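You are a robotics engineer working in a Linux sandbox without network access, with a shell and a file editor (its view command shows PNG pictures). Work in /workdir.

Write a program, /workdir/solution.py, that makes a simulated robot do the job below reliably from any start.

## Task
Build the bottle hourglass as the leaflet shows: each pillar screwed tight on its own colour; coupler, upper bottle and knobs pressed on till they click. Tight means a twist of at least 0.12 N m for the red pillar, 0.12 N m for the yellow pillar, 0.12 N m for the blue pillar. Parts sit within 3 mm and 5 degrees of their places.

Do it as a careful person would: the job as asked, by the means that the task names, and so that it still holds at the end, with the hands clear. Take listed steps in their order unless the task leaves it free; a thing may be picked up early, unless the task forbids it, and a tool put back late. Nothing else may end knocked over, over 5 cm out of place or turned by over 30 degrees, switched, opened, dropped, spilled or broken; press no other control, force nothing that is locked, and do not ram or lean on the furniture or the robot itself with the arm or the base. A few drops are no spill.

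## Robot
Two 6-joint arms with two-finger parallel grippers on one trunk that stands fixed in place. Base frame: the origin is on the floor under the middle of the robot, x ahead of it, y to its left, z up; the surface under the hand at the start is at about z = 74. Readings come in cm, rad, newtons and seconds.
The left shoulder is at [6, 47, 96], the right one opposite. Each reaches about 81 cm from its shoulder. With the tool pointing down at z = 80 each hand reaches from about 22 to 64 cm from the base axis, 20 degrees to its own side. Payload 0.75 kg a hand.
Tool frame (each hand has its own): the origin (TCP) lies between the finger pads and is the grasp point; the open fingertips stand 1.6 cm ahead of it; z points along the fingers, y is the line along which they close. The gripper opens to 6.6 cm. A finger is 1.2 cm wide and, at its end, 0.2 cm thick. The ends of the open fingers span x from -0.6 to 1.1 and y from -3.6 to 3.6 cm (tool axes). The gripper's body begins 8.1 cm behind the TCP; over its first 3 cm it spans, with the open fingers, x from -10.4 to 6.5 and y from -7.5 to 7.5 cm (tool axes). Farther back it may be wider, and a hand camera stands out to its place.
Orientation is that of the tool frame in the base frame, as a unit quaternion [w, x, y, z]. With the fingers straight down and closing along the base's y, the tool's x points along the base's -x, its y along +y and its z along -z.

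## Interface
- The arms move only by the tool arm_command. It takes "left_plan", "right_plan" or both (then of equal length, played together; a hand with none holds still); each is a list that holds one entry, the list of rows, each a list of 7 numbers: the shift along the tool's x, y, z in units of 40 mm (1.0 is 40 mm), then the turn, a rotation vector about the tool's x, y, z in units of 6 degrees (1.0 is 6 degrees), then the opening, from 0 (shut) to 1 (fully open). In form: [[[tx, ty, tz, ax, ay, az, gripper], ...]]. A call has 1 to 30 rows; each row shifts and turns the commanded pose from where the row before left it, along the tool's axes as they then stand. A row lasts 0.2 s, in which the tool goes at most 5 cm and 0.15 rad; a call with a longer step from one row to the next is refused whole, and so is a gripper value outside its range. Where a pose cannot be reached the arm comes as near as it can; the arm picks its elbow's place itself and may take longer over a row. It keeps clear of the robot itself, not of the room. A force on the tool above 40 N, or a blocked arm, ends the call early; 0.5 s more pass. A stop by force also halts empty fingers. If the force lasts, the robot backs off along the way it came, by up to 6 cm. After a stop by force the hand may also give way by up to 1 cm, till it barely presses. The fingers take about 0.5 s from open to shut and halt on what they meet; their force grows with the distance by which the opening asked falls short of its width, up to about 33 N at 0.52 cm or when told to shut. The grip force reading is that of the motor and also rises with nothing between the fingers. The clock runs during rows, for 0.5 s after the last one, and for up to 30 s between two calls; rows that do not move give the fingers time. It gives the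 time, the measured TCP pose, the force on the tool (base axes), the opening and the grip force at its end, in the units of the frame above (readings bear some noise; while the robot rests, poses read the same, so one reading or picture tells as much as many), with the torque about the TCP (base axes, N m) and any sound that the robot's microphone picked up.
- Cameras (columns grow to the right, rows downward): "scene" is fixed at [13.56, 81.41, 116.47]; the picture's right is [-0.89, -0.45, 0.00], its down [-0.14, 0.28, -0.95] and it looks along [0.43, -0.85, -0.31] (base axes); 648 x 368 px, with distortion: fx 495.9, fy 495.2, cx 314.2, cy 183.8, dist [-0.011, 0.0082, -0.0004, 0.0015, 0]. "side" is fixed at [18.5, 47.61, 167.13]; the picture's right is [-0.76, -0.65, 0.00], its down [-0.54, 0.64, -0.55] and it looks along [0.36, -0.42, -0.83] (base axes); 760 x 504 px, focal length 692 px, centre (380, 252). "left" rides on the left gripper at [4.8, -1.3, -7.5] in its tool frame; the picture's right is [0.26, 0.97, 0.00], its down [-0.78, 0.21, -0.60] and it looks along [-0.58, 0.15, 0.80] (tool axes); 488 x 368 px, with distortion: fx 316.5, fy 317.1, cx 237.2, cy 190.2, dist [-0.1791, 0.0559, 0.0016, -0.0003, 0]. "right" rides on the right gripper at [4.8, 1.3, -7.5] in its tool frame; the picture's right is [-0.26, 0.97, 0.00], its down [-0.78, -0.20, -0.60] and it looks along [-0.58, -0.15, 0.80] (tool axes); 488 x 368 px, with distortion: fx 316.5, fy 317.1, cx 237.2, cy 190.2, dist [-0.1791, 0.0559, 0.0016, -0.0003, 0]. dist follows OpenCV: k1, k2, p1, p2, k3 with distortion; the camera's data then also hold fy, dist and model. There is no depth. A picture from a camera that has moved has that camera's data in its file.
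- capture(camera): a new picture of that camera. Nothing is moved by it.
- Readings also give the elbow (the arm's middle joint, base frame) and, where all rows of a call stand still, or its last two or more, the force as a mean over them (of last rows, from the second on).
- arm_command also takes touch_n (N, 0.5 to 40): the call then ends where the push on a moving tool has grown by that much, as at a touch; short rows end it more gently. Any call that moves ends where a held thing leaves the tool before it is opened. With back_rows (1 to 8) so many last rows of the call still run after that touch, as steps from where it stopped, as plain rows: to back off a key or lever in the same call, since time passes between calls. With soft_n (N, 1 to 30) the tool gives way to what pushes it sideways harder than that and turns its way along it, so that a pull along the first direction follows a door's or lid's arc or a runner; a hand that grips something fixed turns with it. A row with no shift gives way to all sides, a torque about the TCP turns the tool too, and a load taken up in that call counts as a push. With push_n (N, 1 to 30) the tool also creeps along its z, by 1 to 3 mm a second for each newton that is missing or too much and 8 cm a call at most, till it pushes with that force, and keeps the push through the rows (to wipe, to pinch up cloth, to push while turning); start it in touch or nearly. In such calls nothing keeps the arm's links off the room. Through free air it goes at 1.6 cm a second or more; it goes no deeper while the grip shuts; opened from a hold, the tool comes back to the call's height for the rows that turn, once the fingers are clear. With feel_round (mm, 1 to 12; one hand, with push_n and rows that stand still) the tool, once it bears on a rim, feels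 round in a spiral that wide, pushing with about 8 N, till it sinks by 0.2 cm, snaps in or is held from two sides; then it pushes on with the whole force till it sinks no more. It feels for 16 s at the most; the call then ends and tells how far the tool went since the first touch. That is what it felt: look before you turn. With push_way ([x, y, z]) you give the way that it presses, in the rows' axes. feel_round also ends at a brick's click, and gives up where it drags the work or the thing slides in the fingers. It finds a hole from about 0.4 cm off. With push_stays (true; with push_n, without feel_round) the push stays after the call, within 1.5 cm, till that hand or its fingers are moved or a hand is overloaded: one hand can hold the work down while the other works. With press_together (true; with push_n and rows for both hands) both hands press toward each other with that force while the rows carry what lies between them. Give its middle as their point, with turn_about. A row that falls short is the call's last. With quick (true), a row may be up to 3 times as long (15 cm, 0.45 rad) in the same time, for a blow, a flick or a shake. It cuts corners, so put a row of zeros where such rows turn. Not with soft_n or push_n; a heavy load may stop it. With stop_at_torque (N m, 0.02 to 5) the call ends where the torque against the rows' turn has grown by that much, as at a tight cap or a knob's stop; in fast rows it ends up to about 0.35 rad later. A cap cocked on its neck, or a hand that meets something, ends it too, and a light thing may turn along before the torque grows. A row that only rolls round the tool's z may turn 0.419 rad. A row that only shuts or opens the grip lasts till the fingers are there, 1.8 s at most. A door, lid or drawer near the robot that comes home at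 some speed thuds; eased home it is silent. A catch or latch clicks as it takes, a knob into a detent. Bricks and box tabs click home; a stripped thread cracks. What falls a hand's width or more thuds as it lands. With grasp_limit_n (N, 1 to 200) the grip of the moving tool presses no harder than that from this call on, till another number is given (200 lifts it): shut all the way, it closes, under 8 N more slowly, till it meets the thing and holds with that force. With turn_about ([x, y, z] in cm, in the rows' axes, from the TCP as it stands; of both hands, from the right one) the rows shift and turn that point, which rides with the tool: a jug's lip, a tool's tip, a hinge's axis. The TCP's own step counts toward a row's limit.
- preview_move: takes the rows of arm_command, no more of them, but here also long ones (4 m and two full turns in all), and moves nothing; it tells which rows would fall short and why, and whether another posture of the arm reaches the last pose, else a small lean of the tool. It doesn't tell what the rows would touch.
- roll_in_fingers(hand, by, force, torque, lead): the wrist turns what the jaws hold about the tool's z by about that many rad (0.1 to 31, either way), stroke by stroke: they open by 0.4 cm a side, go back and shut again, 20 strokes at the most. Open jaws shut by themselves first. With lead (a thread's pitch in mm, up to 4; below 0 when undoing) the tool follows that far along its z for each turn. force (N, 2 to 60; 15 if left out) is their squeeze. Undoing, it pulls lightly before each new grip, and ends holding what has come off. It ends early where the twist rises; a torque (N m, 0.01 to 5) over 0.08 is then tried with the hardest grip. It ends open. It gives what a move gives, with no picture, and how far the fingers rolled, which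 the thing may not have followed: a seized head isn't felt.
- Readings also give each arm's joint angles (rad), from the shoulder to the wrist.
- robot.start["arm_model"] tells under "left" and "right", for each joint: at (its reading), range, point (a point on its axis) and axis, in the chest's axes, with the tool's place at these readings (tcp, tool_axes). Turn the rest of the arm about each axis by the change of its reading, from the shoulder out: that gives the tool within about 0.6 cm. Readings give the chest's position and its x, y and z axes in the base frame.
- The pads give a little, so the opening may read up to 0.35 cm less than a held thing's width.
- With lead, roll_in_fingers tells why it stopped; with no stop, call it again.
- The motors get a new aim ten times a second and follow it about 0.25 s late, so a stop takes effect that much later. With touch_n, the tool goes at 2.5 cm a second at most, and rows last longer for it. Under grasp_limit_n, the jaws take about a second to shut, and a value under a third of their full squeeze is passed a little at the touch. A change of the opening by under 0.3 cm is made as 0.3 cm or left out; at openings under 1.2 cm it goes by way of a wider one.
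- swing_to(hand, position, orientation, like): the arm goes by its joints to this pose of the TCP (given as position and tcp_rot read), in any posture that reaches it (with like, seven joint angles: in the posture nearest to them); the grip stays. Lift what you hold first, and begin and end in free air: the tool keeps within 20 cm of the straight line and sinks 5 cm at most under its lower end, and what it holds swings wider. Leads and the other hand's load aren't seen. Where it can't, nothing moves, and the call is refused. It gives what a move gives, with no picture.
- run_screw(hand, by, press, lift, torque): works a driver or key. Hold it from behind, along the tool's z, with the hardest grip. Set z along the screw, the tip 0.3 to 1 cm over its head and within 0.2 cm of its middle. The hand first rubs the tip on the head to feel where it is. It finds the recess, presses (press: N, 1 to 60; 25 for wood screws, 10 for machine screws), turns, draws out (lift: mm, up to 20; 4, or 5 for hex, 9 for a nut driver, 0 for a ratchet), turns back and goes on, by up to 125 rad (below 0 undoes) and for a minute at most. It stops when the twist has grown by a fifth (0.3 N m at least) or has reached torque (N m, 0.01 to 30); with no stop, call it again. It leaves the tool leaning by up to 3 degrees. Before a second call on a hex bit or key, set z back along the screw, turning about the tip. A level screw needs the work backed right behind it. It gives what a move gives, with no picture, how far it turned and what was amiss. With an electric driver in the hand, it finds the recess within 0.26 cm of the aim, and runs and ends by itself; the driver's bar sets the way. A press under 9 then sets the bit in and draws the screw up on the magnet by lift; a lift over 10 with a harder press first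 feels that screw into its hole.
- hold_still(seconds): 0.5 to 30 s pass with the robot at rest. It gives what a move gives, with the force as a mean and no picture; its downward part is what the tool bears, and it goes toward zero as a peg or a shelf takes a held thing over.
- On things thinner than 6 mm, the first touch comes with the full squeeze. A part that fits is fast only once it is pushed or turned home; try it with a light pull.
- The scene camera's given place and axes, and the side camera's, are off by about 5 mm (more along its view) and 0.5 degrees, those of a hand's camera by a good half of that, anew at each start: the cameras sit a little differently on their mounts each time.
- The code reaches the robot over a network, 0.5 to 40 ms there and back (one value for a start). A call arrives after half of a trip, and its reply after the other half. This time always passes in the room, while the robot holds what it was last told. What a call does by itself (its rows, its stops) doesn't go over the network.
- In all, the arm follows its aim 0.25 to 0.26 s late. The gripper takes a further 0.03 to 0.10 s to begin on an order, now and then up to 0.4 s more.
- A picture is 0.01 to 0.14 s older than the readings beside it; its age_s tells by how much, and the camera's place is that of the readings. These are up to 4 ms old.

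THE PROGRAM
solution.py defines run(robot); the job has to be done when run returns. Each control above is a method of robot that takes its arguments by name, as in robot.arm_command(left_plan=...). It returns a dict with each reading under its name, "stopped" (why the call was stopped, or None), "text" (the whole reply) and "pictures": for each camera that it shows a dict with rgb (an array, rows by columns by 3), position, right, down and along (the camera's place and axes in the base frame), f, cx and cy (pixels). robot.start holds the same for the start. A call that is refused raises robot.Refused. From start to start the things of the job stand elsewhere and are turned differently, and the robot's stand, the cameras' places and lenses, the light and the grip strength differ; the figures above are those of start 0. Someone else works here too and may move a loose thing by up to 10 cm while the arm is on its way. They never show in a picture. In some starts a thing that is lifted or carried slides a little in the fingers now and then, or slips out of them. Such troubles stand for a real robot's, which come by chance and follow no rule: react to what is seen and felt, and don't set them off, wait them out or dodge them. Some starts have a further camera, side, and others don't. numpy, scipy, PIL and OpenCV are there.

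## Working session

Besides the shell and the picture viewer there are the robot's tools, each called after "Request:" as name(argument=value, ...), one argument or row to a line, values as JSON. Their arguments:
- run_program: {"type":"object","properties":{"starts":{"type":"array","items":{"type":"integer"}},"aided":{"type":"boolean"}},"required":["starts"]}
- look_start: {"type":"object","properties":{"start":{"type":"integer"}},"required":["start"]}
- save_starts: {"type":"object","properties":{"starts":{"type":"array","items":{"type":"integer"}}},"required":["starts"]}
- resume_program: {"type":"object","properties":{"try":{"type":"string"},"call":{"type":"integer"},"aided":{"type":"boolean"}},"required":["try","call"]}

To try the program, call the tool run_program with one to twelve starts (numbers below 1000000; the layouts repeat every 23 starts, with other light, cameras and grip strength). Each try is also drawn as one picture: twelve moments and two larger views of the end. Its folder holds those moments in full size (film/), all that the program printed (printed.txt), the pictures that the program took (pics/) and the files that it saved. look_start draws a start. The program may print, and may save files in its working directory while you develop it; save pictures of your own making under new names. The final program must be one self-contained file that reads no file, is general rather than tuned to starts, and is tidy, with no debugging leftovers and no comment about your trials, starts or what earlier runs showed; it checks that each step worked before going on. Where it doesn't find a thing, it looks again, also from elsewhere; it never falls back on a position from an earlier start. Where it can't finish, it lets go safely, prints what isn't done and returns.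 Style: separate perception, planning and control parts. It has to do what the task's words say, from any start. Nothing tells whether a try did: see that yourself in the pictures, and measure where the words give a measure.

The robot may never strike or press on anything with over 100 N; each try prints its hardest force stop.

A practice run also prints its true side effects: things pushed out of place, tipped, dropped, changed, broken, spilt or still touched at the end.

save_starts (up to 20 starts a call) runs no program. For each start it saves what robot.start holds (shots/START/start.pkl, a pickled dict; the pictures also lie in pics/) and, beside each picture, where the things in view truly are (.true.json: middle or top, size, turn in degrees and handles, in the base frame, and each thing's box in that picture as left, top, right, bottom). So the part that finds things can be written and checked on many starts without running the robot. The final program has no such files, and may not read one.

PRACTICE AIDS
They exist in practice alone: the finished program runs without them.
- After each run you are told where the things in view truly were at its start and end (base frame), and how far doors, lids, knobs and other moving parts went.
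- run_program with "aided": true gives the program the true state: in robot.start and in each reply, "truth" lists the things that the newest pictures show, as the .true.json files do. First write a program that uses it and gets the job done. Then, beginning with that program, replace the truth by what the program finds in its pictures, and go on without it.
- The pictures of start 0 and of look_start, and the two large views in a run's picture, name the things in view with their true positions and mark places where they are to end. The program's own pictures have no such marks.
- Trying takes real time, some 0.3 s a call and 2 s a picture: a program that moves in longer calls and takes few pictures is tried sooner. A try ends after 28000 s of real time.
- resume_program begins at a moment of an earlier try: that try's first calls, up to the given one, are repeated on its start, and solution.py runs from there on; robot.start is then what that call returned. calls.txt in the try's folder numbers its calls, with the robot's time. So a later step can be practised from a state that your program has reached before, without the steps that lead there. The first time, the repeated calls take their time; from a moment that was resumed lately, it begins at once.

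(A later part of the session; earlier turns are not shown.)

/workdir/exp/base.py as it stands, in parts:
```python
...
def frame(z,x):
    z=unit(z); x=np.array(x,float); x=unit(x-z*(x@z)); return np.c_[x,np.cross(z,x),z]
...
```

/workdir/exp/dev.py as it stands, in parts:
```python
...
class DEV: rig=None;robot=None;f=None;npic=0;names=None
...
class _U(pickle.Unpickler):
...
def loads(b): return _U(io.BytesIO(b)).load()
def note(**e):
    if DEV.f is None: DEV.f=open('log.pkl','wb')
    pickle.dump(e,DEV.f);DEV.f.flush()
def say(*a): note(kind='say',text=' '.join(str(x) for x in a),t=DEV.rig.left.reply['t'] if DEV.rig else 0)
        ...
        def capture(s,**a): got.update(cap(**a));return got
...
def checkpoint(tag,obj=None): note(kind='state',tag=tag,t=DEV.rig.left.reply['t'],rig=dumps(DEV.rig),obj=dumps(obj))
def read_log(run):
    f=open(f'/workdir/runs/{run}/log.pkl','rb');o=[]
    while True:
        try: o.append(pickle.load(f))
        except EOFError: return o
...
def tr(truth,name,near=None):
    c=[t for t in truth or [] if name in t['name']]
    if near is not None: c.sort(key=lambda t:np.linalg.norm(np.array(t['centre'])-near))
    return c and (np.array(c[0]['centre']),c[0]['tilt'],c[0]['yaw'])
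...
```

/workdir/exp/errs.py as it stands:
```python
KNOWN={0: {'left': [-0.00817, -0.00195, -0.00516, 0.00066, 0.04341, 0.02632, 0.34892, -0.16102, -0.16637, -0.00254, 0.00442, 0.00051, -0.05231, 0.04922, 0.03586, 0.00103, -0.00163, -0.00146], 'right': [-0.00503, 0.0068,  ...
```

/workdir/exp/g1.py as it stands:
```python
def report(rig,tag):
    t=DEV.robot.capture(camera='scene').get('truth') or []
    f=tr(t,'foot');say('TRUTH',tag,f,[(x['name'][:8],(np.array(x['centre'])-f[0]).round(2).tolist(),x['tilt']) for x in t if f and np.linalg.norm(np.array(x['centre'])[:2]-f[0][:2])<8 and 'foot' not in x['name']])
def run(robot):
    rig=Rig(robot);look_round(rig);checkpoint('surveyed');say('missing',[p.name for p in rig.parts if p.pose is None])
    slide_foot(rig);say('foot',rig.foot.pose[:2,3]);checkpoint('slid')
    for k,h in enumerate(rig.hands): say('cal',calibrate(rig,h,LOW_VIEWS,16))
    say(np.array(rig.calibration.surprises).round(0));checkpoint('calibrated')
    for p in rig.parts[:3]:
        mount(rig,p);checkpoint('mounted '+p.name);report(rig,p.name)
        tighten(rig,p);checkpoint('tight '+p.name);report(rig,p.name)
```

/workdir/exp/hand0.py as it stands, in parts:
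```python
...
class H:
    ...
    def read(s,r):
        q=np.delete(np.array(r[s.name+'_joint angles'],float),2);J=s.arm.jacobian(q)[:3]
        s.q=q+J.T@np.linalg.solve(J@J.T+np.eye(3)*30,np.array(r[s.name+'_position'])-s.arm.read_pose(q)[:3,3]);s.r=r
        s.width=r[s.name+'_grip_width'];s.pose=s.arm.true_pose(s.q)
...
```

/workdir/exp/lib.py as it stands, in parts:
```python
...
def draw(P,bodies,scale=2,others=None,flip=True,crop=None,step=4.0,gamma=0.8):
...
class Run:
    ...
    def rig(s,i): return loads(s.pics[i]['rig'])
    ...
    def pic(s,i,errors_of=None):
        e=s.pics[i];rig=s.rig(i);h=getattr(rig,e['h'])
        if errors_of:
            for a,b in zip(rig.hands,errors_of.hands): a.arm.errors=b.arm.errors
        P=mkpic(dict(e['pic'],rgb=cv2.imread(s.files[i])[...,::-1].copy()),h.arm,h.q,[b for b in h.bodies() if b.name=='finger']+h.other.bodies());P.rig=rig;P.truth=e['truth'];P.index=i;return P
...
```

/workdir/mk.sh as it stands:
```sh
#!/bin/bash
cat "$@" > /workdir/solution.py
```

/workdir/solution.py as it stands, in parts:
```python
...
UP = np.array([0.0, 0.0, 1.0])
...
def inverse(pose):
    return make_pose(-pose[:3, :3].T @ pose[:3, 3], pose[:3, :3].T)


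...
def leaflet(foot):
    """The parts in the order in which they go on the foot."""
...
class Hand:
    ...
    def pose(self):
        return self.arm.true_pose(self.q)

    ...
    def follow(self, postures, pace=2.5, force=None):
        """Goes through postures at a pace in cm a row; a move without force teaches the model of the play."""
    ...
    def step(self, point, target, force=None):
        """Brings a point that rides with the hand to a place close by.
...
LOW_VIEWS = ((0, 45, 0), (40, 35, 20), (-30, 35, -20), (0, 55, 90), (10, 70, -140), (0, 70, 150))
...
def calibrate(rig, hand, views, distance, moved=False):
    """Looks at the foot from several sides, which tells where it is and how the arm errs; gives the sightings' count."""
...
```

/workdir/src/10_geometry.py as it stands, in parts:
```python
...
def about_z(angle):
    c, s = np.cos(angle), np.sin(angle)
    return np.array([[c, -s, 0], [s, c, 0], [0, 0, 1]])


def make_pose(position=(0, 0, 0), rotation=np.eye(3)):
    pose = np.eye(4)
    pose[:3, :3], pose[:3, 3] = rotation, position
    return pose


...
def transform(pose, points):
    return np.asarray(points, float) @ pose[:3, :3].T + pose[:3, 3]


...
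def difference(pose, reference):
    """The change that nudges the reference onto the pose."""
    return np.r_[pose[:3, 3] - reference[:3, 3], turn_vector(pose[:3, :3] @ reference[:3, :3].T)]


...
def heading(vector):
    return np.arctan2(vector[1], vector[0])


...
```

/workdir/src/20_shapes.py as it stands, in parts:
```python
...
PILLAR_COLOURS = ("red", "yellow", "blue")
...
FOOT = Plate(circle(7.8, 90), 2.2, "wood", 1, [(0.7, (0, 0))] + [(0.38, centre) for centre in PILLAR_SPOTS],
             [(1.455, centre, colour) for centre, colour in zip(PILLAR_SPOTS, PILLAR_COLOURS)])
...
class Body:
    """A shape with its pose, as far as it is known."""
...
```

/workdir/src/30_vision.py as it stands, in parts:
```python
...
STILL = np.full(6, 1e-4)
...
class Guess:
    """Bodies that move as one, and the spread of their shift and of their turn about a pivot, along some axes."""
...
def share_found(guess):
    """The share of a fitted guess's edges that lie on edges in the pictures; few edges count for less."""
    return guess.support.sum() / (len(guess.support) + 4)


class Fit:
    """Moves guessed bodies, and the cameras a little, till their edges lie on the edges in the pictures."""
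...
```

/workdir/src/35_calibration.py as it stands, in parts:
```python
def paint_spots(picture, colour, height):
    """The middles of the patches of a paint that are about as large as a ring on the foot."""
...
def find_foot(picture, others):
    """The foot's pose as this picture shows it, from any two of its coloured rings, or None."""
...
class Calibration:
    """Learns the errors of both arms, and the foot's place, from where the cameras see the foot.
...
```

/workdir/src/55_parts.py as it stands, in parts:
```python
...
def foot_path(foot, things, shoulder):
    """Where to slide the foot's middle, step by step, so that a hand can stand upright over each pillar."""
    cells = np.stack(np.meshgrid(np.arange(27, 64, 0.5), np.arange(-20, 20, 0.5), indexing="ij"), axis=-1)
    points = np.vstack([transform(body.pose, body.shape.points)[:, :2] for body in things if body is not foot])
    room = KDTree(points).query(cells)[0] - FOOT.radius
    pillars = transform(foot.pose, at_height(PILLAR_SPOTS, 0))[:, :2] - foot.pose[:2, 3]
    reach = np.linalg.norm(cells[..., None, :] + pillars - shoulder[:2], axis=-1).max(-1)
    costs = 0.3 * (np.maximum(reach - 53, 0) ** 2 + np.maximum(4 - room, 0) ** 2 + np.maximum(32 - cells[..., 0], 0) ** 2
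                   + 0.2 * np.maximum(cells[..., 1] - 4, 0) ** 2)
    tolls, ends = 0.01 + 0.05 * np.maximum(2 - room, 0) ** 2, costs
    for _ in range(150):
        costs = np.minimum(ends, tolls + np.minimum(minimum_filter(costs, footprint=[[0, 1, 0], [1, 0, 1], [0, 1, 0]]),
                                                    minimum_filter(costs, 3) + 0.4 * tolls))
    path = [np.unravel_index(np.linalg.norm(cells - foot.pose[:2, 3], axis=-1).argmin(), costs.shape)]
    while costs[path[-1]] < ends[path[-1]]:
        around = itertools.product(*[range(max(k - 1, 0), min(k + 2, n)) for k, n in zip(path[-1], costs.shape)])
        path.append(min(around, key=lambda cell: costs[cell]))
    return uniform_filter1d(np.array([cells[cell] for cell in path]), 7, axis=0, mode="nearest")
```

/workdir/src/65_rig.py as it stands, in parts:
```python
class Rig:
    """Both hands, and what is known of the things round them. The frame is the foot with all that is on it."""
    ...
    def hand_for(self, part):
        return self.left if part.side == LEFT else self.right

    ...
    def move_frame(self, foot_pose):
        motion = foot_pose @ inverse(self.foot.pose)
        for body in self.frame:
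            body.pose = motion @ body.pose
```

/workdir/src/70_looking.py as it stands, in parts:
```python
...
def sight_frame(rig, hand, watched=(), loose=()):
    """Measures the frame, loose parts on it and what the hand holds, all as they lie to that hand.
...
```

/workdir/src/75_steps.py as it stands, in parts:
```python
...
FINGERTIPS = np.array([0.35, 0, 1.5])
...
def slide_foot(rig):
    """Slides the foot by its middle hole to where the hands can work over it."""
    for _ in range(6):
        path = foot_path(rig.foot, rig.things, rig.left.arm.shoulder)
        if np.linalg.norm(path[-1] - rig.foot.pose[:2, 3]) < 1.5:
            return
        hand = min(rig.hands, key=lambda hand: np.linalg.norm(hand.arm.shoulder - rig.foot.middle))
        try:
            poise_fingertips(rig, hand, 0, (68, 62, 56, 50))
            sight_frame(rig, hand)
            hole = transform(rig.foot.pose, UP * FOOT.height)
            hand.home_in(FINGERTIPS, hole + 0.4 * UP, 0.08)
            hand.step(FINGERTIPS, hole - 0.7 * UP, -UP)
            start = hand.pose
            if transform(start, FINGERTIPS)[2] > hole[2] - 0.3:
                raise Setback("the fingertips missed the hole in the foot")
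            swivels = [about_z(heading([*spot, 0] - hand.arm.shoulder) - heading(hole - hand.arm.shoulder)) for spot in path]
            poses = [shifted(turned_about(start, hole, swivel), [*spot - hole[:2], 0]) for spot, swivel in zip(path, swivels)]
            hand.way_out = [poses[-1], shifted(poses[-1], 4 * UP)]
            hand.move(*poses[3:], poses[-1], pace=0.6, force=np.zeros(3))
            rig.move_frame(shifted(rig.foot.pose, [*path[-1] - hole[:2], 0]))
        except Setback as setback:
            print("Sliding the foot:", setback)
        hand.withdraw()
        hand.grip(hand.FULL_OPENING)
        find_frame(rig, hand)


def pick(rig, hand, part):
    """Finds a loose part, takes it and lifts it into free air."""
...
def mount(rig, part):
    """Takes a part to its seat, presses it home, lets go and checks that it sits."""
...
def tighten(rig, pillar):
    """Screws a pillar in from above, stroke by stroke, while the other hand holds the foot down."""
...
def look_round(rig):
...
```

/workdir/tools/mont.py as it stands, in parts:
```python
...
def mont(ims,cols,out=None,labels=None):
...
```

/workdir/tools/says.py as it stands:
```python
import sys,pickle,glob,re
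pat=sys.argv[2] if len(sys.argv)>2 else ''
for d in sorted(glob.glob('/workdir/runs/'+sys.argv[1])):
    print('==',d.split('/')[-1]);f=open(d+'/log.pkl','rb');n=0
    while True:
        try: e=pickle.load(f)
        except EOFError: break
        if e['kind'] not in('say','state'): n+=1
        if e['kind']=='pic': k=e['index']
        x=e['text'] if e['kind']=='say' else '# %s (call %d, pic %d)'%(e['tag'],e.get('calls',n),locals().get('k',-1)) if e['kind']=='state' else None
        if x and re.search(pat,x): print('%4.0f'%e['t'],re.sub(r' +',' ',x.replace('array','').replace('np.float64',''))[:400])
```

View /workdir/v/a.png

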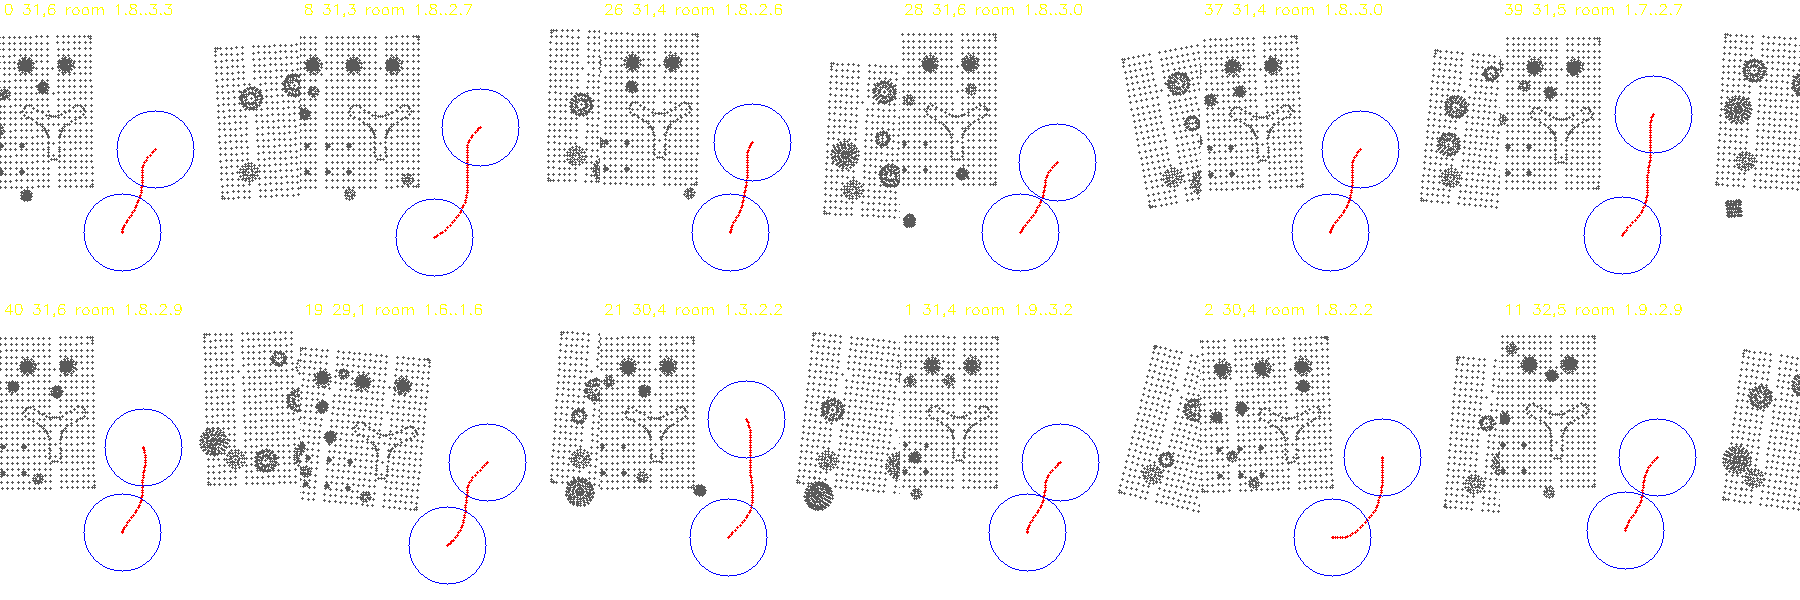

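```bash
cd /workdir; sed -i 's/tolls, ends = 0.01 + 0.05 \* np.maximum(2 - room, 0) \*\* 2, costs/tolls, ends = 0.01 + 0.003 * np.maximum(4 - room, 0) ** 3, costs/' src/55_parts.py
cat >> exp/dev.py <<'E'
def guarded(f):
    def run(robot):
        try: f(robot)
        except Exception as e:
            tb=traceback.format_exc();say('EXC',tb[-900:].replace('\n',' / '));print(tb[-300:])
        say('cpu',time.process_time());checkpoint('end')
    return run
E
cat > exp/tail.py <<'E'
run=guarded(run)
E
./mk.sh src/[0-8]* exp/dev.py exp/g1.py exp/tail.py
```

```text
(no output)
```

Request:
run_program(
  starts=[0,16],
  aided=true,
)

```text
start 0: the program ran to its end; ended at 135 s after 134 calls; force stops 0; side effects: none; picture: runs/028_start0/film.png
truly, at the start (base frame, cm): hourglass foot middle [48.5, -2.0, 75.1], turned -175.0 degrees; brass collar middle [55.7, 34.2, 75.0], turned -33.0 degrees; brass collar middle [52.1, 29.6, 75.0], turned 156.0 degrees; brass collar middle [59.3, 28.3, 75.0], turned 40.0 degrees; three-armed yoke middle [51.6, 18.5, 76.0], turned 90.0 degrees; cork cup middle [56.2, -39.0, 75.7], turned 158.0 degrees; cork cup middle [44.2, -34.7, 75.7], turned -88.0 degrees; sand-filled mini bottle middle [58.0, -21.0, 79.1], turned -74.0 degrees; red pillar middle [65.0, 24.0, 86.0], turned -90.0 degrees; ball knob middle [60.5, 20.6, 75.7], turned -84.0 degrees; yellow pillar middle [65.0, 16.0, 86.0], turned -90.0 degrees; ball knob middle [39.0, 24.1, 75.1], turned 58.0 degrees; blue pillar middle [65.0, 32.0, 86.0], turned -90.0 degrees; ball knob middle [64.8, 38.4, 75.1], turned -118.0 degrees; neck coupler middle [64.7, -35.6, 76.1], turned -172.0 degrees; empty mini bottle middle [60.6, -29.7, 79.1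], turned -83.0 degrees
truly, at the end (base frame, cm): hourglass foot middle [45.2, -1.5, 75.1], turned -176.0 degrees; brass collar middle [55.7, 34.2, 75.0], turned -33.0 degrees; brass collar middle [52.1, 29.6, 75.0], turned 156.0 degrees; brass collar middle [59.3, 28.3, 75.0], turned 40.0 degrees; three-armed yoke middle [51.6, 18.5, 76.0], turned 90.0 degrees; cork cup middle [56.2, -39.0, 75.7], turned 158.0 degrees; cork cup middle [44.2, -34.7, 75.7], turned -88.0 degrees; sand-filled mini bottle middle [58.0, -21.0, 79.1], turned -74.0 degrees; red pillar middle [65.0, 24.0, 86.0], turned -90.0 degrees; ball knob middle [60.5, 20.6, 75.7], turned -84.0 degrees; yellow pillar middle [65.0, 16.0, 86.0], turned -90.0 degrees; ball knob middle [39.0, 24.1, 75.1], turned 58.0 degrees; blue pillar middle [65.0, 32.0, 86.0], turned -90.0 degrees; ball knob middle [64.8, 38.4, 75.1], turned -118.0 degrees; neck coupler middle [64.7, -35.6, 76.1], turned -172.0 degrees; empty mini bottle middle [60.6, -29.7, 79.1], turned -83.0 degrees
Sliding the foot: the fingertips missed the hole in the foot
ig.foot.pose[:2,3]);checkpoint('slid')
    ~~~~~~~~~~^^^^^
  File "solution.py", line 1877, in slide_foot
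    find_frame(rig, hand)
    ~~~~~~~~~~^^^^^^^^^^^
  File "solution.py", line 1703, in find_frame
    raise Setback("the foot is not to be seen")
<run_path>.Setback: the foot is not to be seen

start 16: the program ran to its end; ended at 134 s after 134 calls; force stops 0; side effects: none; picture: runs/028_start16/film.png
truly, at the start (base frame, cm): hourglass foot middle [55.8, -0.8, 75.1], turned 77.0 degrees; brass collar middle [54.0, 30.1, 75.0], turned -138.0 degrees; brass collar middle [51.0, 38.4, 74.4], turned 0.0 degrees; brass collar middle [60.8, 25.4, 75.0], turned -86.0 degrees; three-armed yoke middle [51.0, 18.0, 76.0], turned 90.0 degrees; cork cup middle [56.3, -17.3, 75.7], turned -121.0 degrees; cork cup middle [45.7, -33.5, 75.7], turned -93.0 degrees; sand-filled mini bottle middle [64.1, -20.5, 79.1], turned -93.0 degrees; red pillar middle [64.4, 23.5, 86.0], turned -90.0 degrees; ball knob middle [63.4, 42.8, 75.1], turned 138.0 degrees; yellow pillar middle [64.4, 15.5, 86.0], turned -90.0 degrees; ball knob middle [59.4, 20.3, 75.7], turned 79.0 degrees; blue pillar middle [64.4, 31.5, 86.0], turned -90.0 degrees; ball knob middle [58.2, 35.0, 75.7], turned 75.0 degrees; neck coupler middle [36.5, -16.6, 75.4], turned 94.0 degrees; empty mini bottle middle [61.4, -30.3, 79.1], turned -84.0 degrees
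truly, at the end (base frame, cm): hourglass foot middle [55.3, -1.5, 75.1], turned 76.0 degrees; brass collar middle [54.0, 30.1, 75.0], turned -138.0 degrees; brass collar middle [51.0, 38.4, 74.4], turned 0.0 degrees; brass collar middle [60.8, 25.4, 75.0], turned -86.0 degrees; three-armed yoke middle [51.0, 18.0, 76.0], turned 90.0 degrees; cork cup middle [56.3, -17.3, 75.7], turned -121.0 degrees; cork cup middle [45.7, -33.5, 75.7], turned -93.0 degrees; sand-filled mini bottle middle [64.1, -20.5, 79.1], turned -93.0 degrees; red pillar middle [64.4, 23.5, 86.0], turned -90.0 degrees; ball knob middle [63.4, 42.8, 75.1], turned 138.0 degrees; yellow pillar middle [64.4, 15.5, 86.0], turned -90.0 degrees; ball knob middle [59.4, 20.3, 75.7], turned 79.0 degrees; blue pillar middle [64.4, 31.5, 86.0], turned -90.0 degrees; ball knob middle [58.2, 35.0, 75.7], turned 75.0 degrees; neck coupler middle [36.5, -16.6, 75.4], turned 94.0 degrees; empty mini bottle middle [61.4, -30.3, 79.1], turned -84.0 degrees
Sliding the foot: the fingertips missed the hole in the foot
Sliding the foot: the fingertips missed the hole in the foot
Sliding the foot: the fingertips missed the hole in the foot
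Sliding the foot: the foot is no longer where it was
ig.foot.pose[:2,3]);checkpoint('slid')
    ~~~~~~~~~~^^^^^
  File "solution.py", line 1877, in slide_foot
    find_frame(rig, hand)
    ~~~~~~~~~~^^^^^^^^^^^
  File "solution.py", line 1703, in find_frame
    raise Setback("the foot is not to be seen")
<run_path>.Setback: the foot is not to be seen
```

```bash
cd /workdir; python tools/says.py '028*'
```

```text
== 028_start0
  57 # surveyed (call 66, pic 31)
  57 missing []
 135 EXC Traceback (most recent call last): / File "solution.py", line 2139, in run / try: f(robot) / ~^^^^^^^ / File "solution.py", line 2149, in run / slide_foot(rig);say('foot',rig.foot.pose[:2,3]);checkpoint('slid') / ~~~~~~~~~~^^^^^ / File "solution.py", line 1877, in slide_foot / find_frame(rig, hand) / ~~~~~~~~~~^^^^^^^^^^^ / File "solution.py", line 1703, in find_frame / raise Setback("the foot
 135 cpu 22.972041184
 135 # end (call 134, pic 53)
== 028_start16
  60 # surveyed (call 66, pic 31)
  60 missing []
 134 EXC Traceback (most recent call last): / File "solution.py", line 2139, in run / try: f(robot) / ~^^^^^^^ / File "solution.py", line 2149, in run / slide_foot(rig);say('foot',rig.foot.pose[:2,3]);checkpoint('slid') / ~~~~~~~~~~^^^^^ / File "solution.py", line 1877, in slide_foot / find_frame(rig, hand) / ~~~~~~~~~~^^^^^^^^^^^ / File "solution.py", line 1703, in find_frame / raise Setback("the foot
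 134 cpu 23.958154504
 134 # end (call 134, pic 53)
```

```bash
cd /workdir; cat > tools/calls.py <<'E'
exec(open('/workdir/exp/lib.py').read())
R=Run(sys.argv[1]);a,b=int(sys.argv[2]),int(sys.argv[3]);pt=np.array(eval(sys.argv[4])) if len(sys.argv)>4 else np.zeros(3);n=0
for e in R.log:
    if e['kind'] not in('say','state'): n+=1
    if a<=n<=b:
        if e['kind']=='pic': print(n,'pic',e['index'],e['h'])
        elif e['kind']=='say': print('   ',e['text'][:150])
        elif e['kind']!='state': r=e['r'];h=e['h'];print(n,'%.0f'%r['t'],h[0],e['kind'][:5],transform(e['pose'],pt).round(2),'lag',(1000*(e['q']-e['qc'])).round(0).astype(int),'F',np.round(r[h+'_wrist_force']).astype(int),'w',r[h+'_grip_width'],r['stopped'] or '')
E
python tools/calls.py 028_start0 66 92 '[.35,0,1.5]'; cat tools/show.py
```

```text
66 pic 31 right
    missing []
67 64 r call [ 38.74 -25.7  102.77] lag [-4 18  5 -3  3  1] F [3 1 0] w 0.0 
68 66 r call [48.03 -1.88 79.2 ] lag [ 310  992 -680 -135 -327   83] F [-8 -8  1] w 0.0 
69 pic 32 right
70 68 r call [48.62 -1.34 76.92] lag [ 6  9 18 -5  8  6] F [-9 -8  2] w 0.0 
71 pic 33 right
72 69 r call [48.6  -1.47 76.28] lag [-4 16  3 -4  5 -5] F [4 4 1] w 0.0 
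73 70 r call [48.53 -1.4  76.33] lag [-5  8 25 -3 -3 -3] F [ -9 -11   2] w 0.0 
74 70 r call [48.59 -1.29 76.41] lag [-4 10 20 -4  0 -4] F [ -8 -10   2] w 0.0 
75 72 r call [48.75 -1.12 75.69] lag [-4  5 -5 -5  2 -3] F [4 4 6] w 0.0 
76 78 r call [34.31  3.49 75.6 ] lag [-5  8 23  1 -2  0] F [-4 -9  2] w 0.0 
77 80 r call [31.97  5.47 75.51] lag [-3 11 21 -4  0  3] F [-4 -9  3] w 0.0 
78 82 r call [32.02  5.52 79.51] lag [-5 38 17 -2  2 -2] F [ 1  0 -4] w 0.0 
79 83 r call [32.02  5.54 79.61] lag [-5 37 17 -2  3 -2] F [ 1  1 -3] w 6.59 
80 84 r call [28.58 -1.89 86.3 ] lag [ -55 -171  101  116  398  -77] F [ 6  9 -2] w 6.59 
81 pic 34 right
82 85 r call [32.73 -3.79 85.51] lag [-252  177 -128  429  212 -325] F [-5 -4  2] w 6.59 
83 pic 35 right
84 87 r call [43.31 -7.42 91.08] lag [ -26   42 -342 -467  182  398] F [-11 -10  -3] w 6.59 
85 pic 36 right
86 88 r call [41.7  -7.16 86.49] lag [  27  -65  315   15 -309  -55] F [ 9  9 -1] w 6.59 
87 pic 37 right
88 89 r call [ 45.11 -10.1   85.53] lag [-246  185 -141  425  207 -271] F [-10  -7   1] w 6.59 
89 pic 38 right
90 91 r call [45.13 -9.95 85.63] lag [  2  12  11 -10   3  10] F [-4 -2  1] w 0.0 
91 92 r call [45.82 -1.49 79.08] lag [ 299   53  105 -562 -589  369] F [2 2 2] w 0.0 
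92 pic 39 right
exec(open('/workdir/exp/lib.py').read())
R=Run(sys.argv[1]);s=float(sys.argv[3]);idx=[int(a) for a in sys.argv[4:] if a!='m'] or range(len(R.pics));ims=[]
for i in idx:
    P=R.pic(i);im=draw(P,P.rig.things if 'm' in sys.argv else [],max(s,1),gamma=0.85)
    ims.append(im if s>=1 else cv2.resize(im,None,fx=s,fy=s,interpolation=cv2.INTER_AREA))
mont(ims,int(sys.argv[2]),'/workdir/v/a.png',[f"{i} {R.pics[i]['h']} {R.pics[i]['t']}" for i in idx])
```

```bash
cd /workdir; python tools/show.py 028_start0 4 1 32 33 34 36 39 40 41 42 m
```

```text
(no output)
```

View /workdir/v/a.png

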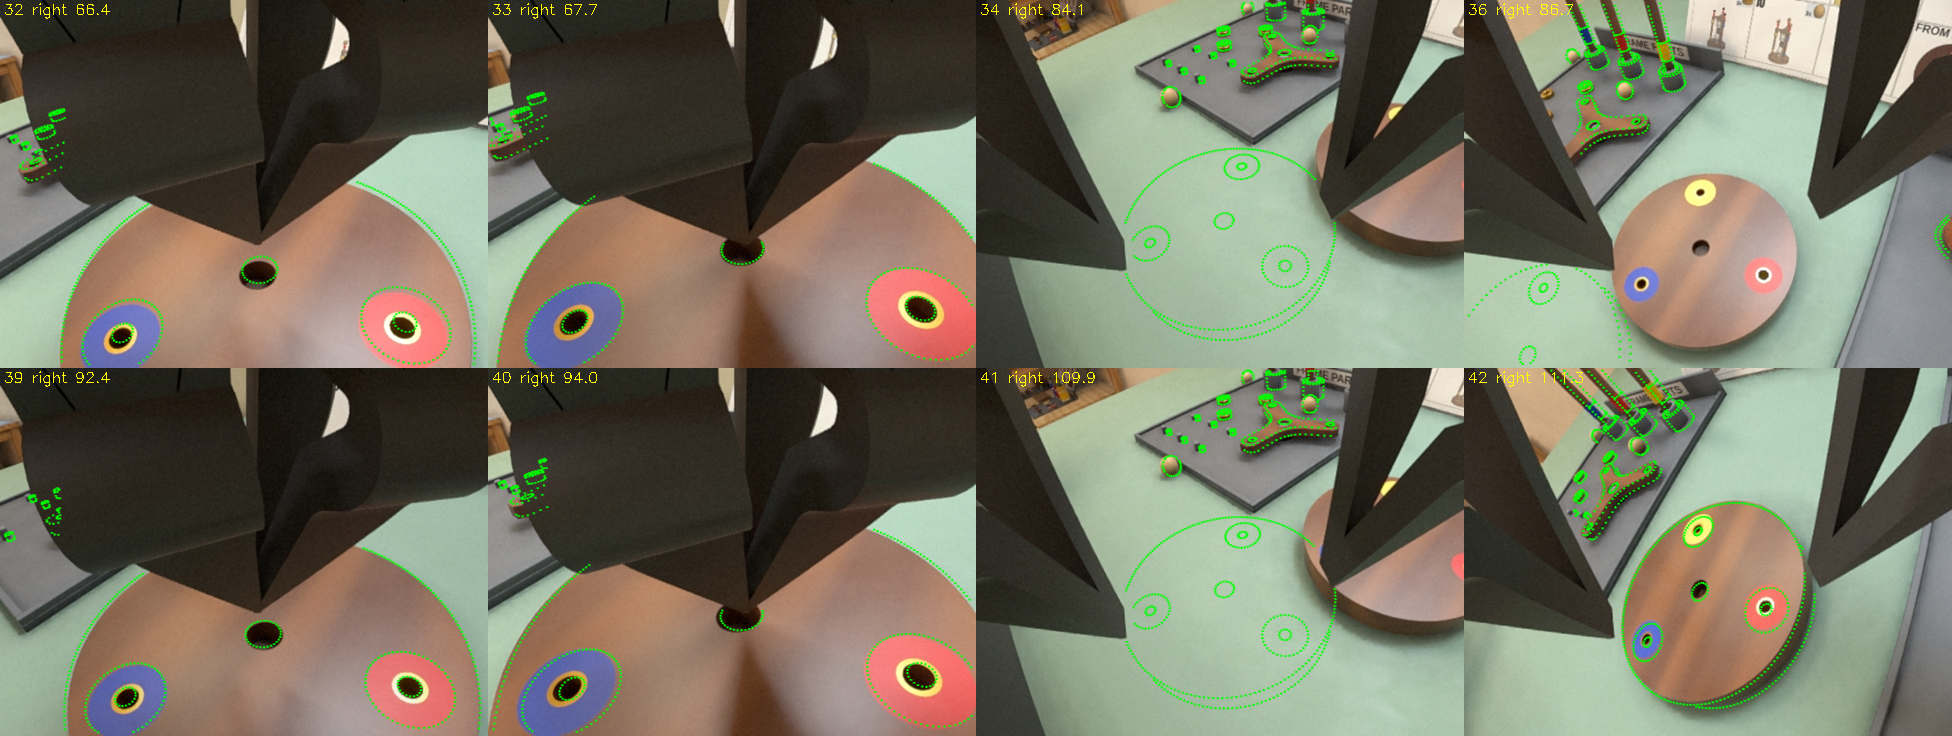

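```bash
cd /workdir; cat > exp/c9.py <<'E'
exec(open('/workdir/exp/lib.py').read())
R=Run('028_start0');ims=[]
for i in list(range(0,14))+list(range(34,54)):
    P=R.pic(i);n=[len(list(paint_spots(P,c,76.2))) for c in PILLAR_COLOURS];pose=find_foot(P,[]);o=''
    if pose is not None:
        g=Guess([Body('f',FOOT,pose)],STILL);Fit([P],[g],[],Calibration.LOOSE).run(0);o='%d %.2f'%(len(g.support),g.support.mean())
    print(i,n,o,len(P.rig.calibration.sightings),end=' | ')
E
python exp/c9.py
```

```text
0 [3, 3, 2] 234 0.96 0 | 1 [1, 1, 1] 230 0.94 1 | 2 [1, 2, 1] 232 0.95 2 | 3 [1, 0, 1] 230 0.92 3 | 4 [1, 2, 1] 223 0.91 4 | 5 [1, 3, 1] 230 0.94 5 | 6 [1, 2, 2] 232 0.95 6 | 7 [1, 2, 1] 232 0.93 7 | 8 [1, 2, 1] 231 0.92 8 | 9 [1, 1, 1] 231 0.96 9 | 10 [1, 2, 1] 234 0.96 10 | 11 [1, 1, 1] 225 0.92 11 | 12 [1, 1, 1] 231 0.95 12 | 13 [1, 1, 2] 231 0.93 13 | 34 [0, 1, 0]  14 | 35 [0, 0, 1]  14 | 36 [1, 1, 1] 369 0.91 14 | 37 [1, 1, 1] 365 0.90 14 | 38 [1, 1, 1] 392 0.90 15 | 39 [1, 0, 1] 289 0.90 16 | 40 [1, 0, 1] 260 0.81 16 | 41 [2, 1, 0] 164 0.68 16 | 42 [1, 1, 1] 393 0.91 17 | 43 [0, 1, 1] 285 0.95 18 | 44 [1, 0, 1] 108 0.79 18 | 45 [1, 1, 1] 373 0.90 18 | 46 [1, 1, 1] 389 0.91 18 | 47 [1, 1, 1] 367 0.91 18 | 48 [1, 1, 1] 362 0.89 18 | 49 [1, 1, 0] 176 0.85 18 | 50 [0, 0, 0]  18 | 51 [0, 2, 1] 162 0.93 18 | 52 [1, 1, 1] 239 0.89 18 | 53 [1, 2, 0] 96 0.90 18 | 
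```

```bash
cd /workdir; python - <<'E'
p='src/65_rig.py';s=open(p).read()
s=s.replace('''        motion = foot_pose @ inverse(self.foot.pose)
''','''        motion = foot_pose @ np.linalg.inv(self.foot.pose)
''')
open(p,'w').write(s)
p='src/75_steps.py';s=open(p).read()
s=s.replace("hand.step(FINGERTIPS, hole - 0.7 * UP, -UP)","hand.step(FINGERTIPS, hole - 0.5 * UP, -4 * UP)").replace("> hole[2] - 0.3:","> hole[2] - 0.2:").replace("pace=0.6, force=np.zeros(3))","pace=0.6, force=-5 * UP)\n            hand.follow([hand.q])")
s=s.replace("            start = hand.pose\n","            start = hand.pose\n            say('hole', transform(start, FINGERTIPS) - hole)\n")
open(p,'w').write(s)
E
cat > exp/g1.py <<'E'
def report(rig,tag):
    t=DEV.robot.capture(camera='scene').get('truth') or [];note(kind='capture')
    f=tr(t,'foot');say('TRUTH',tag,f,[(x['name'][:8],(np.array(x['centre'])-f[0]).round(2).tolist(),x['tilt']) for x in t if f and np.linalg.norm(np.array(x['centre'])[:2]-f[0][:2])<8 and 'foot' not in x['name']])
def resume(robot):
    import glob
    for d in sorted(glob.glob('/workdir/runs/*'))[::-1]:
        if not os.path.exists(d+'/log.pkl') or int(os.path.basename(d)[:3])<28: continue
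        try: L=read_log(os.path.basename(d))
        except Exception: continue
        for e in L:
            if e['kind']=='state' and abs(e['t']-robot.start['t'])<0.5 and e['tag']!='end':
                DEV.robot=robot;rig=loads(e['rig'])
                if max(np.abs(np.delete(robot.start[h.name+'_joint angles'],2)-h.q).max() for h in rig.hands)<0.004:
                    DEV.rig=rig;print('resumed',d,e['tag'])
                    for old,new in zip(rig.parts,leaflet(rig.foot)):
                        for k in ('grips','depth','force','clicks','lean'): setattr(old,k,getattr(new,k))
                    return rig,e['tag']
    raise Exception('no state')
def run(robot):
    rig,tag=resume(robot) if robot.start['t']>5 else (Rig(robot),'start')
    def cal():
        for k,h in enumerate(rig.hands): say('cal',calibrate(rig,h,LOW_VIEWS,16))
        say(np.array(rig.calibration.surprises).round(0))
    S=[('start',None),('surveyed',lambda:(look_round(rig),say('missing',[p.name for p in rig.parts if p.pose is None]))),('slid',lambda:(slide_foot(rig),say('foot',rig.foot.pose[:2,3]))),('calibrated',cal)]
    for p in rig.parts:
        S+=[('picked '+p.name,lambda p=p:pick(rig,rig.hand_for(p),p)),('mounted '+p.name,lambda p=p:(mount(rig,p),report(rig,p.name)))]
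        if 'pillar'==p.name.split()[1 if ' ' in p.name else 0]: S+=[('tight '+p.name,lambda p=p:(tighten(rig,p),report(rig,p.name)))]
    for name,f in S[[n for n,_ in S].index(tag)+1:]:
        f();checkpoint(name)
        if name==globals().get('UNTIL'): break
E
sed -i "/checkpoint('picked ' + part.name)/d; /checkpoint('lined ' + part.name)/d" src/75_steps.py
cat > go.sh <<'E'
#!/bin/bash
cd /workdir; cat src/[0-8]* exp/dev.py exp/g1.py exp/tail.py > solution.py; echo "UNTIL='$1'" >> solution.py; python -c "import solution"
E
chmod +x go.sh; ./go.sh 'tight red pillar'; tail -2 <(head -66 runs/028_start0/calls.txt)
```

```text
65 57.2 s swing_to
66 57.2 s capture
```

Request:
resume_program(
  try="028_start0",
  call=66,
  aided=true,
)

```text
start 0: the program ran to its end; ended at 187 s after 106 calls; force stops 0; side effects: none; picture: runs/029_start0/film.png
truly, at the start (base frame, cm): hourglass foot middle [48.5, -2.0, 75.1], turned -175.0 degrees; brass collar middle [55.7, 34.2, 75.0], turned -33.0 degrees; brass collar middle [52.1, 29.6, 75.0], turned 156.0 degrees; brass collar middle [59.3, 28.3, 75.0], turned 40.0 degrees; three-armed yoke middle [51.6, 18.5, 76.0], turned 90.0 degrees; cork cup middle [56.2, -39.0, 75.7], turned 158.0 degrees; cork cup middle [44.2, -34.7, 75.7], turned -88.0 degrees; sand-filled mini bottle middle [58.0, -21.0, 79.1], turned -74.0 degrees; red pillar middle [65.0, 24.0, 86.0], turned -90.0 degrees; ball knob middle [60.5, 20.6, 75.7], turned -84.0 degrees; yellow pillar middle [65.0, 16.0, 86.0], turned -90.0 degrees; ball knob middle [39.0, 24.1, 75.1], turned 58.0 degrees; blue pillar middle [65.0, 32.0, 86.0], turned -90.0 degrees; ball knob middle [64.8, 38.4, 75.1], turned -118.0 degrees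; neck coupler middle [64.7, -35.6, 76.1], turned -172.0 degrees; empty mini bottle middle [60.6, -29.7, 79.1], turned -83.0 degrees
truly, at the end (base frame, cm): hourglass foot middle [32.4, 4.7, 75.1], turned -175.0 degrees; brass collar middle [55.7, 34.2, 75.0], turned -33.0 degrees; brass collar middle [52.1, 29.6, 75.0], turned 156.0 degrees; brass collar middle [59.3, 28.3, 75.0], turned 40.0 degrees; three-armed yoke middle [51.6, 18.5, 76.0], turned 90.0 degrees; cork cup middle [56.2, -39.0, 75.7], turned 158.0 degrees; cork cup middle [44.2, -34.7, 75.7], turned -88.0 degrees; sand-filled mini bottle middle [58.0, -21.0, 79.1], turned -74.0 degrees; red pillar middle [32.9, -0.8, 87.1], turned -134.0 degrees; ball knob middle [60.5, 20.6, 75.7], turned -84.0 degrees; yellow pillar middle [65.0, 16.0, 86.0], turned -90.0 degrees; ball knob middle [39.0, 24.1, 75.1], turned 58.0 degrees; blue pillar middle [65.0, 32.0, 86.0], turned -90.0 degrees; ball knob middle [64.8, 38.4, 75.1], turned -118.0 degrees; empty mini bottle middle [60.6, -29.7, 79.1], turned -83.0 degrees; hourglass bottles tray middle [53.2, -27.4, 76.1], turned -88.0 degrees
resumed /workdir/runs/028_start0 surveyed
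,report(rig,p.name)))]
                                                                                             ~~~~~~~^^^^^^^
  File "solution.py", line 1998, in tighten
    raise NoWay(f"the {pillar.name} is out of reach from above")
<run_path>.NoWay: the red pillar is out of reach from above
```

```bash
cd /workdir; python tools/says.py '029*'
```

```text
== 029_start0
  66 hole [ 0.13 0.11 -0.24]
  94 hole [ 0.07 -0.08 -0.37]
 103 foot [32.47 5.24]
 103 # slid (call 38, pic 7)
 124 cal 6
 148 cal 6
 148 [ 4. 4. 1. 2. 3. 2. 2. 2. 3. 1. 3. 5. 2. 2. 3. 4. 4. 3. 2. 2. 7. 2. 2. 9. 3. 4. 3. 11. 4. 3.]
 148 # calibrated (call 72, pic 19)
 164 # picked red pillar (call 85, pic 23)
 180 enter [0. 0. 0.] [ 0.08 -0.07 -0.24]
 180 press 2.0 [ 0.09 -0.09 0.21] [-1.7 -0.7 6. ] 1.04 False
 181 press 4.0 [ 0.12 -0.15 0.21] [ 0.8 -0.3 6.9] 1.04 False
 186 seated red pillar 0.7976409936708954 [0.01 0.25 0.23 0. 0.01 0. ]
 186 TRUTH red pillar (([32.4, 4.7, 75.1]), 0, -175.0) [('red pill', [0.5, -5.5, 12.0], 0)]
 186 # mounted red pillar (call 106, pic 29)
 186 EXC Traceback (most recent call last): / File "solution.py", line 2139, in run / try: f(robot) / ~^^^^^^^ / File "solution.py", line 2172, in run / f();checkpoint(name) / ~^^ / File "solution.py", line 2170, in <lambda> / if 'pillar'==p.name.split()[1 if ' ' in p.name else 0]: S+=[('tight '+p.name,lambda p=p:(tighten(rig,p),report(rig,p.name)))] / ~~~~~~~^^^^^^^ / File "solution.py", line 1998, in
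 186 cpu 8.923260158
 186 # end (call 106, pic 29)
```

```bash
cd /workdir; python tools/calls.py 029_start0 2 34 '[.35,0,1.5]' | grep -v "w 6.59\|pic"; cat > tools/sight.py <<'E'
exec(open('/workdir/exp/lib.py').read())
# sight.py RUN ownpic nwatched half_cm [z] : redo sight_frame and draw
R=Run(sys.argv[1]);i=int(sys.argv[2]);n=int(sys.argv[3]);half=float(sys.argv[4]);Ps=[R.pic(k) for k in [i]+list(range(i-n,i))];rig=Ps[0].rig;hand=getattr(rig,R.pics[i]['h'])
hand.shoot=lambda:Ps[0];part=hand.held or rig.frame[-1];loose=[part] if hand.held is None else [part.base]*(part.base is not rig.foot)
p0=part.pose;G=sight_frame(rig,hand,Ps[1:],loose);print([round(share_found(g),2) for g in G],'foot',difference(rig.foot.pose,make_pose([0,0,74],about_z(heading(rig.foot.pose[:,0])))).round(3),'moved',difference(part.pose,p0).round(3))
print('rel',(part.pose[:3,3]-(rig.foot.pose@part.seat)[:3,3]).round(2),part.pose[:3,2].round(3))
c=part.pose[:3,3]+UP*float(sys.argv[5] if len(sys.argv)>5 else 0)
mont([draw(P,rig.things,1.5) for P in Ps]+[draw(P,rig.things,6,crop=(c,half,552)) for P in Ps[1:]],3,'/workdir/v/a.png')
E
python tools/sight.py 029_start0 27 2 2.5
```

```text
2 61 r call [48.03 -1.91 79.25] lag [ 309  990 -677 -130 -328   80] F [-8 -8  3] w 0.0 
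4 62 r call [48.66 -1.29 76.87] lag [-4  9 18  3  7 -6] F [-9 -9  3] w 0.0 
6 63 r call [48.68 -1.29 76.63] lag [-6 23 -6  3  9 -6] F [6 5 1] w 0.0 
7 64 r call [48.6  -1.41 76.46] lag [-7 23 -1  4  7 -8] F [5 5 0] w 0.0 
8 64 r call [48.51 -1.34 76.4 ] lag [-5  9 17  2  3 -7] F [-6 -9  2] w 0.0 
9 66 r call [48.66 -1.21 75.82] lag [ 4  8 -9  0 -3  3] F [7 7 5] w 0.0 
    hole [ 0.13  0.11 -0.24]
10 72 r call [36.85  2.01 76.16] lag [-64 -12  10 -14   4   2] F [ -1 -15  19] w 0.0 
11 74 r call [35.36  3.69 76.17] lag [-66 -10  10 -20  -4   1] F [  2 -14  12] w 0.0 
12 74 r call [35.36  3.74 76.15] lag [-7 10 10  6  7 -7] F [-3 -6  5] w 0.0 
13 76 r call [35.34  3.69 80.06] lag [ -8  38  15   9   5 -10] F [ 0 -1 -4] w 0.0 
19 82 l call [ 42.4   45.03 105.02] lag [-1 12 13 -3  2 -6] F [-1  0 -1] w 0.0 
21 86 l call [34.84  3.86 79.1 ] lag [1011  671   31 -191 -890  207] F [ 0 -1  3] w 0.0 
23 87 l call [35.9   3.07 76.94] lag [ 4  9 11 -2 16 -2] F [-6  5  3] w 0.0 
25 89 l call [35.75  3.31 76.2 ] lag [-3 15  1  4  6 -9] F [ 1 -2  6] w 0.0 
26 90 l call [35.85  3.15 76.64] lag [ -4  17  15   5   2 -10] F [-3  6  2] w 0.0 
27 91 l call [35.86  3.11 76.59] lag [ -4  24  -4   7   8 -11] F [ 3 -5 -1] w 0.0 
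28 91 l call [35.75  3.25 76.49] lag [ -5  34  -1   6   3 -11] F [ 5 -7 -4] w 0.0 
29 92 l call [35.77  3.22 76.53] lag [ -5  11  16   7   7 -12] F [-3  6  3] w 0.0 
30 94 l call [35.83  3.08 75.77] lag [ -5   1  -8   7   2 -15] F [ 3 -2  8] w 0.0 
    hole [ 0.07 -0.08 -0.37]
31 96 l call [32.57  5.31 76.03] lag [-15  25 -11  -2   0   0] F [ 5 -7 -2] w 0.0 
32 97 l call [32.55  5.27 76.25] lag [ -4  32   1  10   9 -13] F [ 3 -4 -5] w 0.0 
33 98 l call [32.64  5.18 80.65] lag [-5 30 15  1  1 -2] F [ 1  0 -5] w 0.0 
[np.float64(0.25), np.float64(0.29)] foot [32.4   5.25  0.05  0.01  0.    0.  ] moved [ 0.1  -0.54  0.17 -0.05 -0.01  0.  ]
rel [ 0.14 -0.42  1.16] [-0.01  0.05  1.  ]
```

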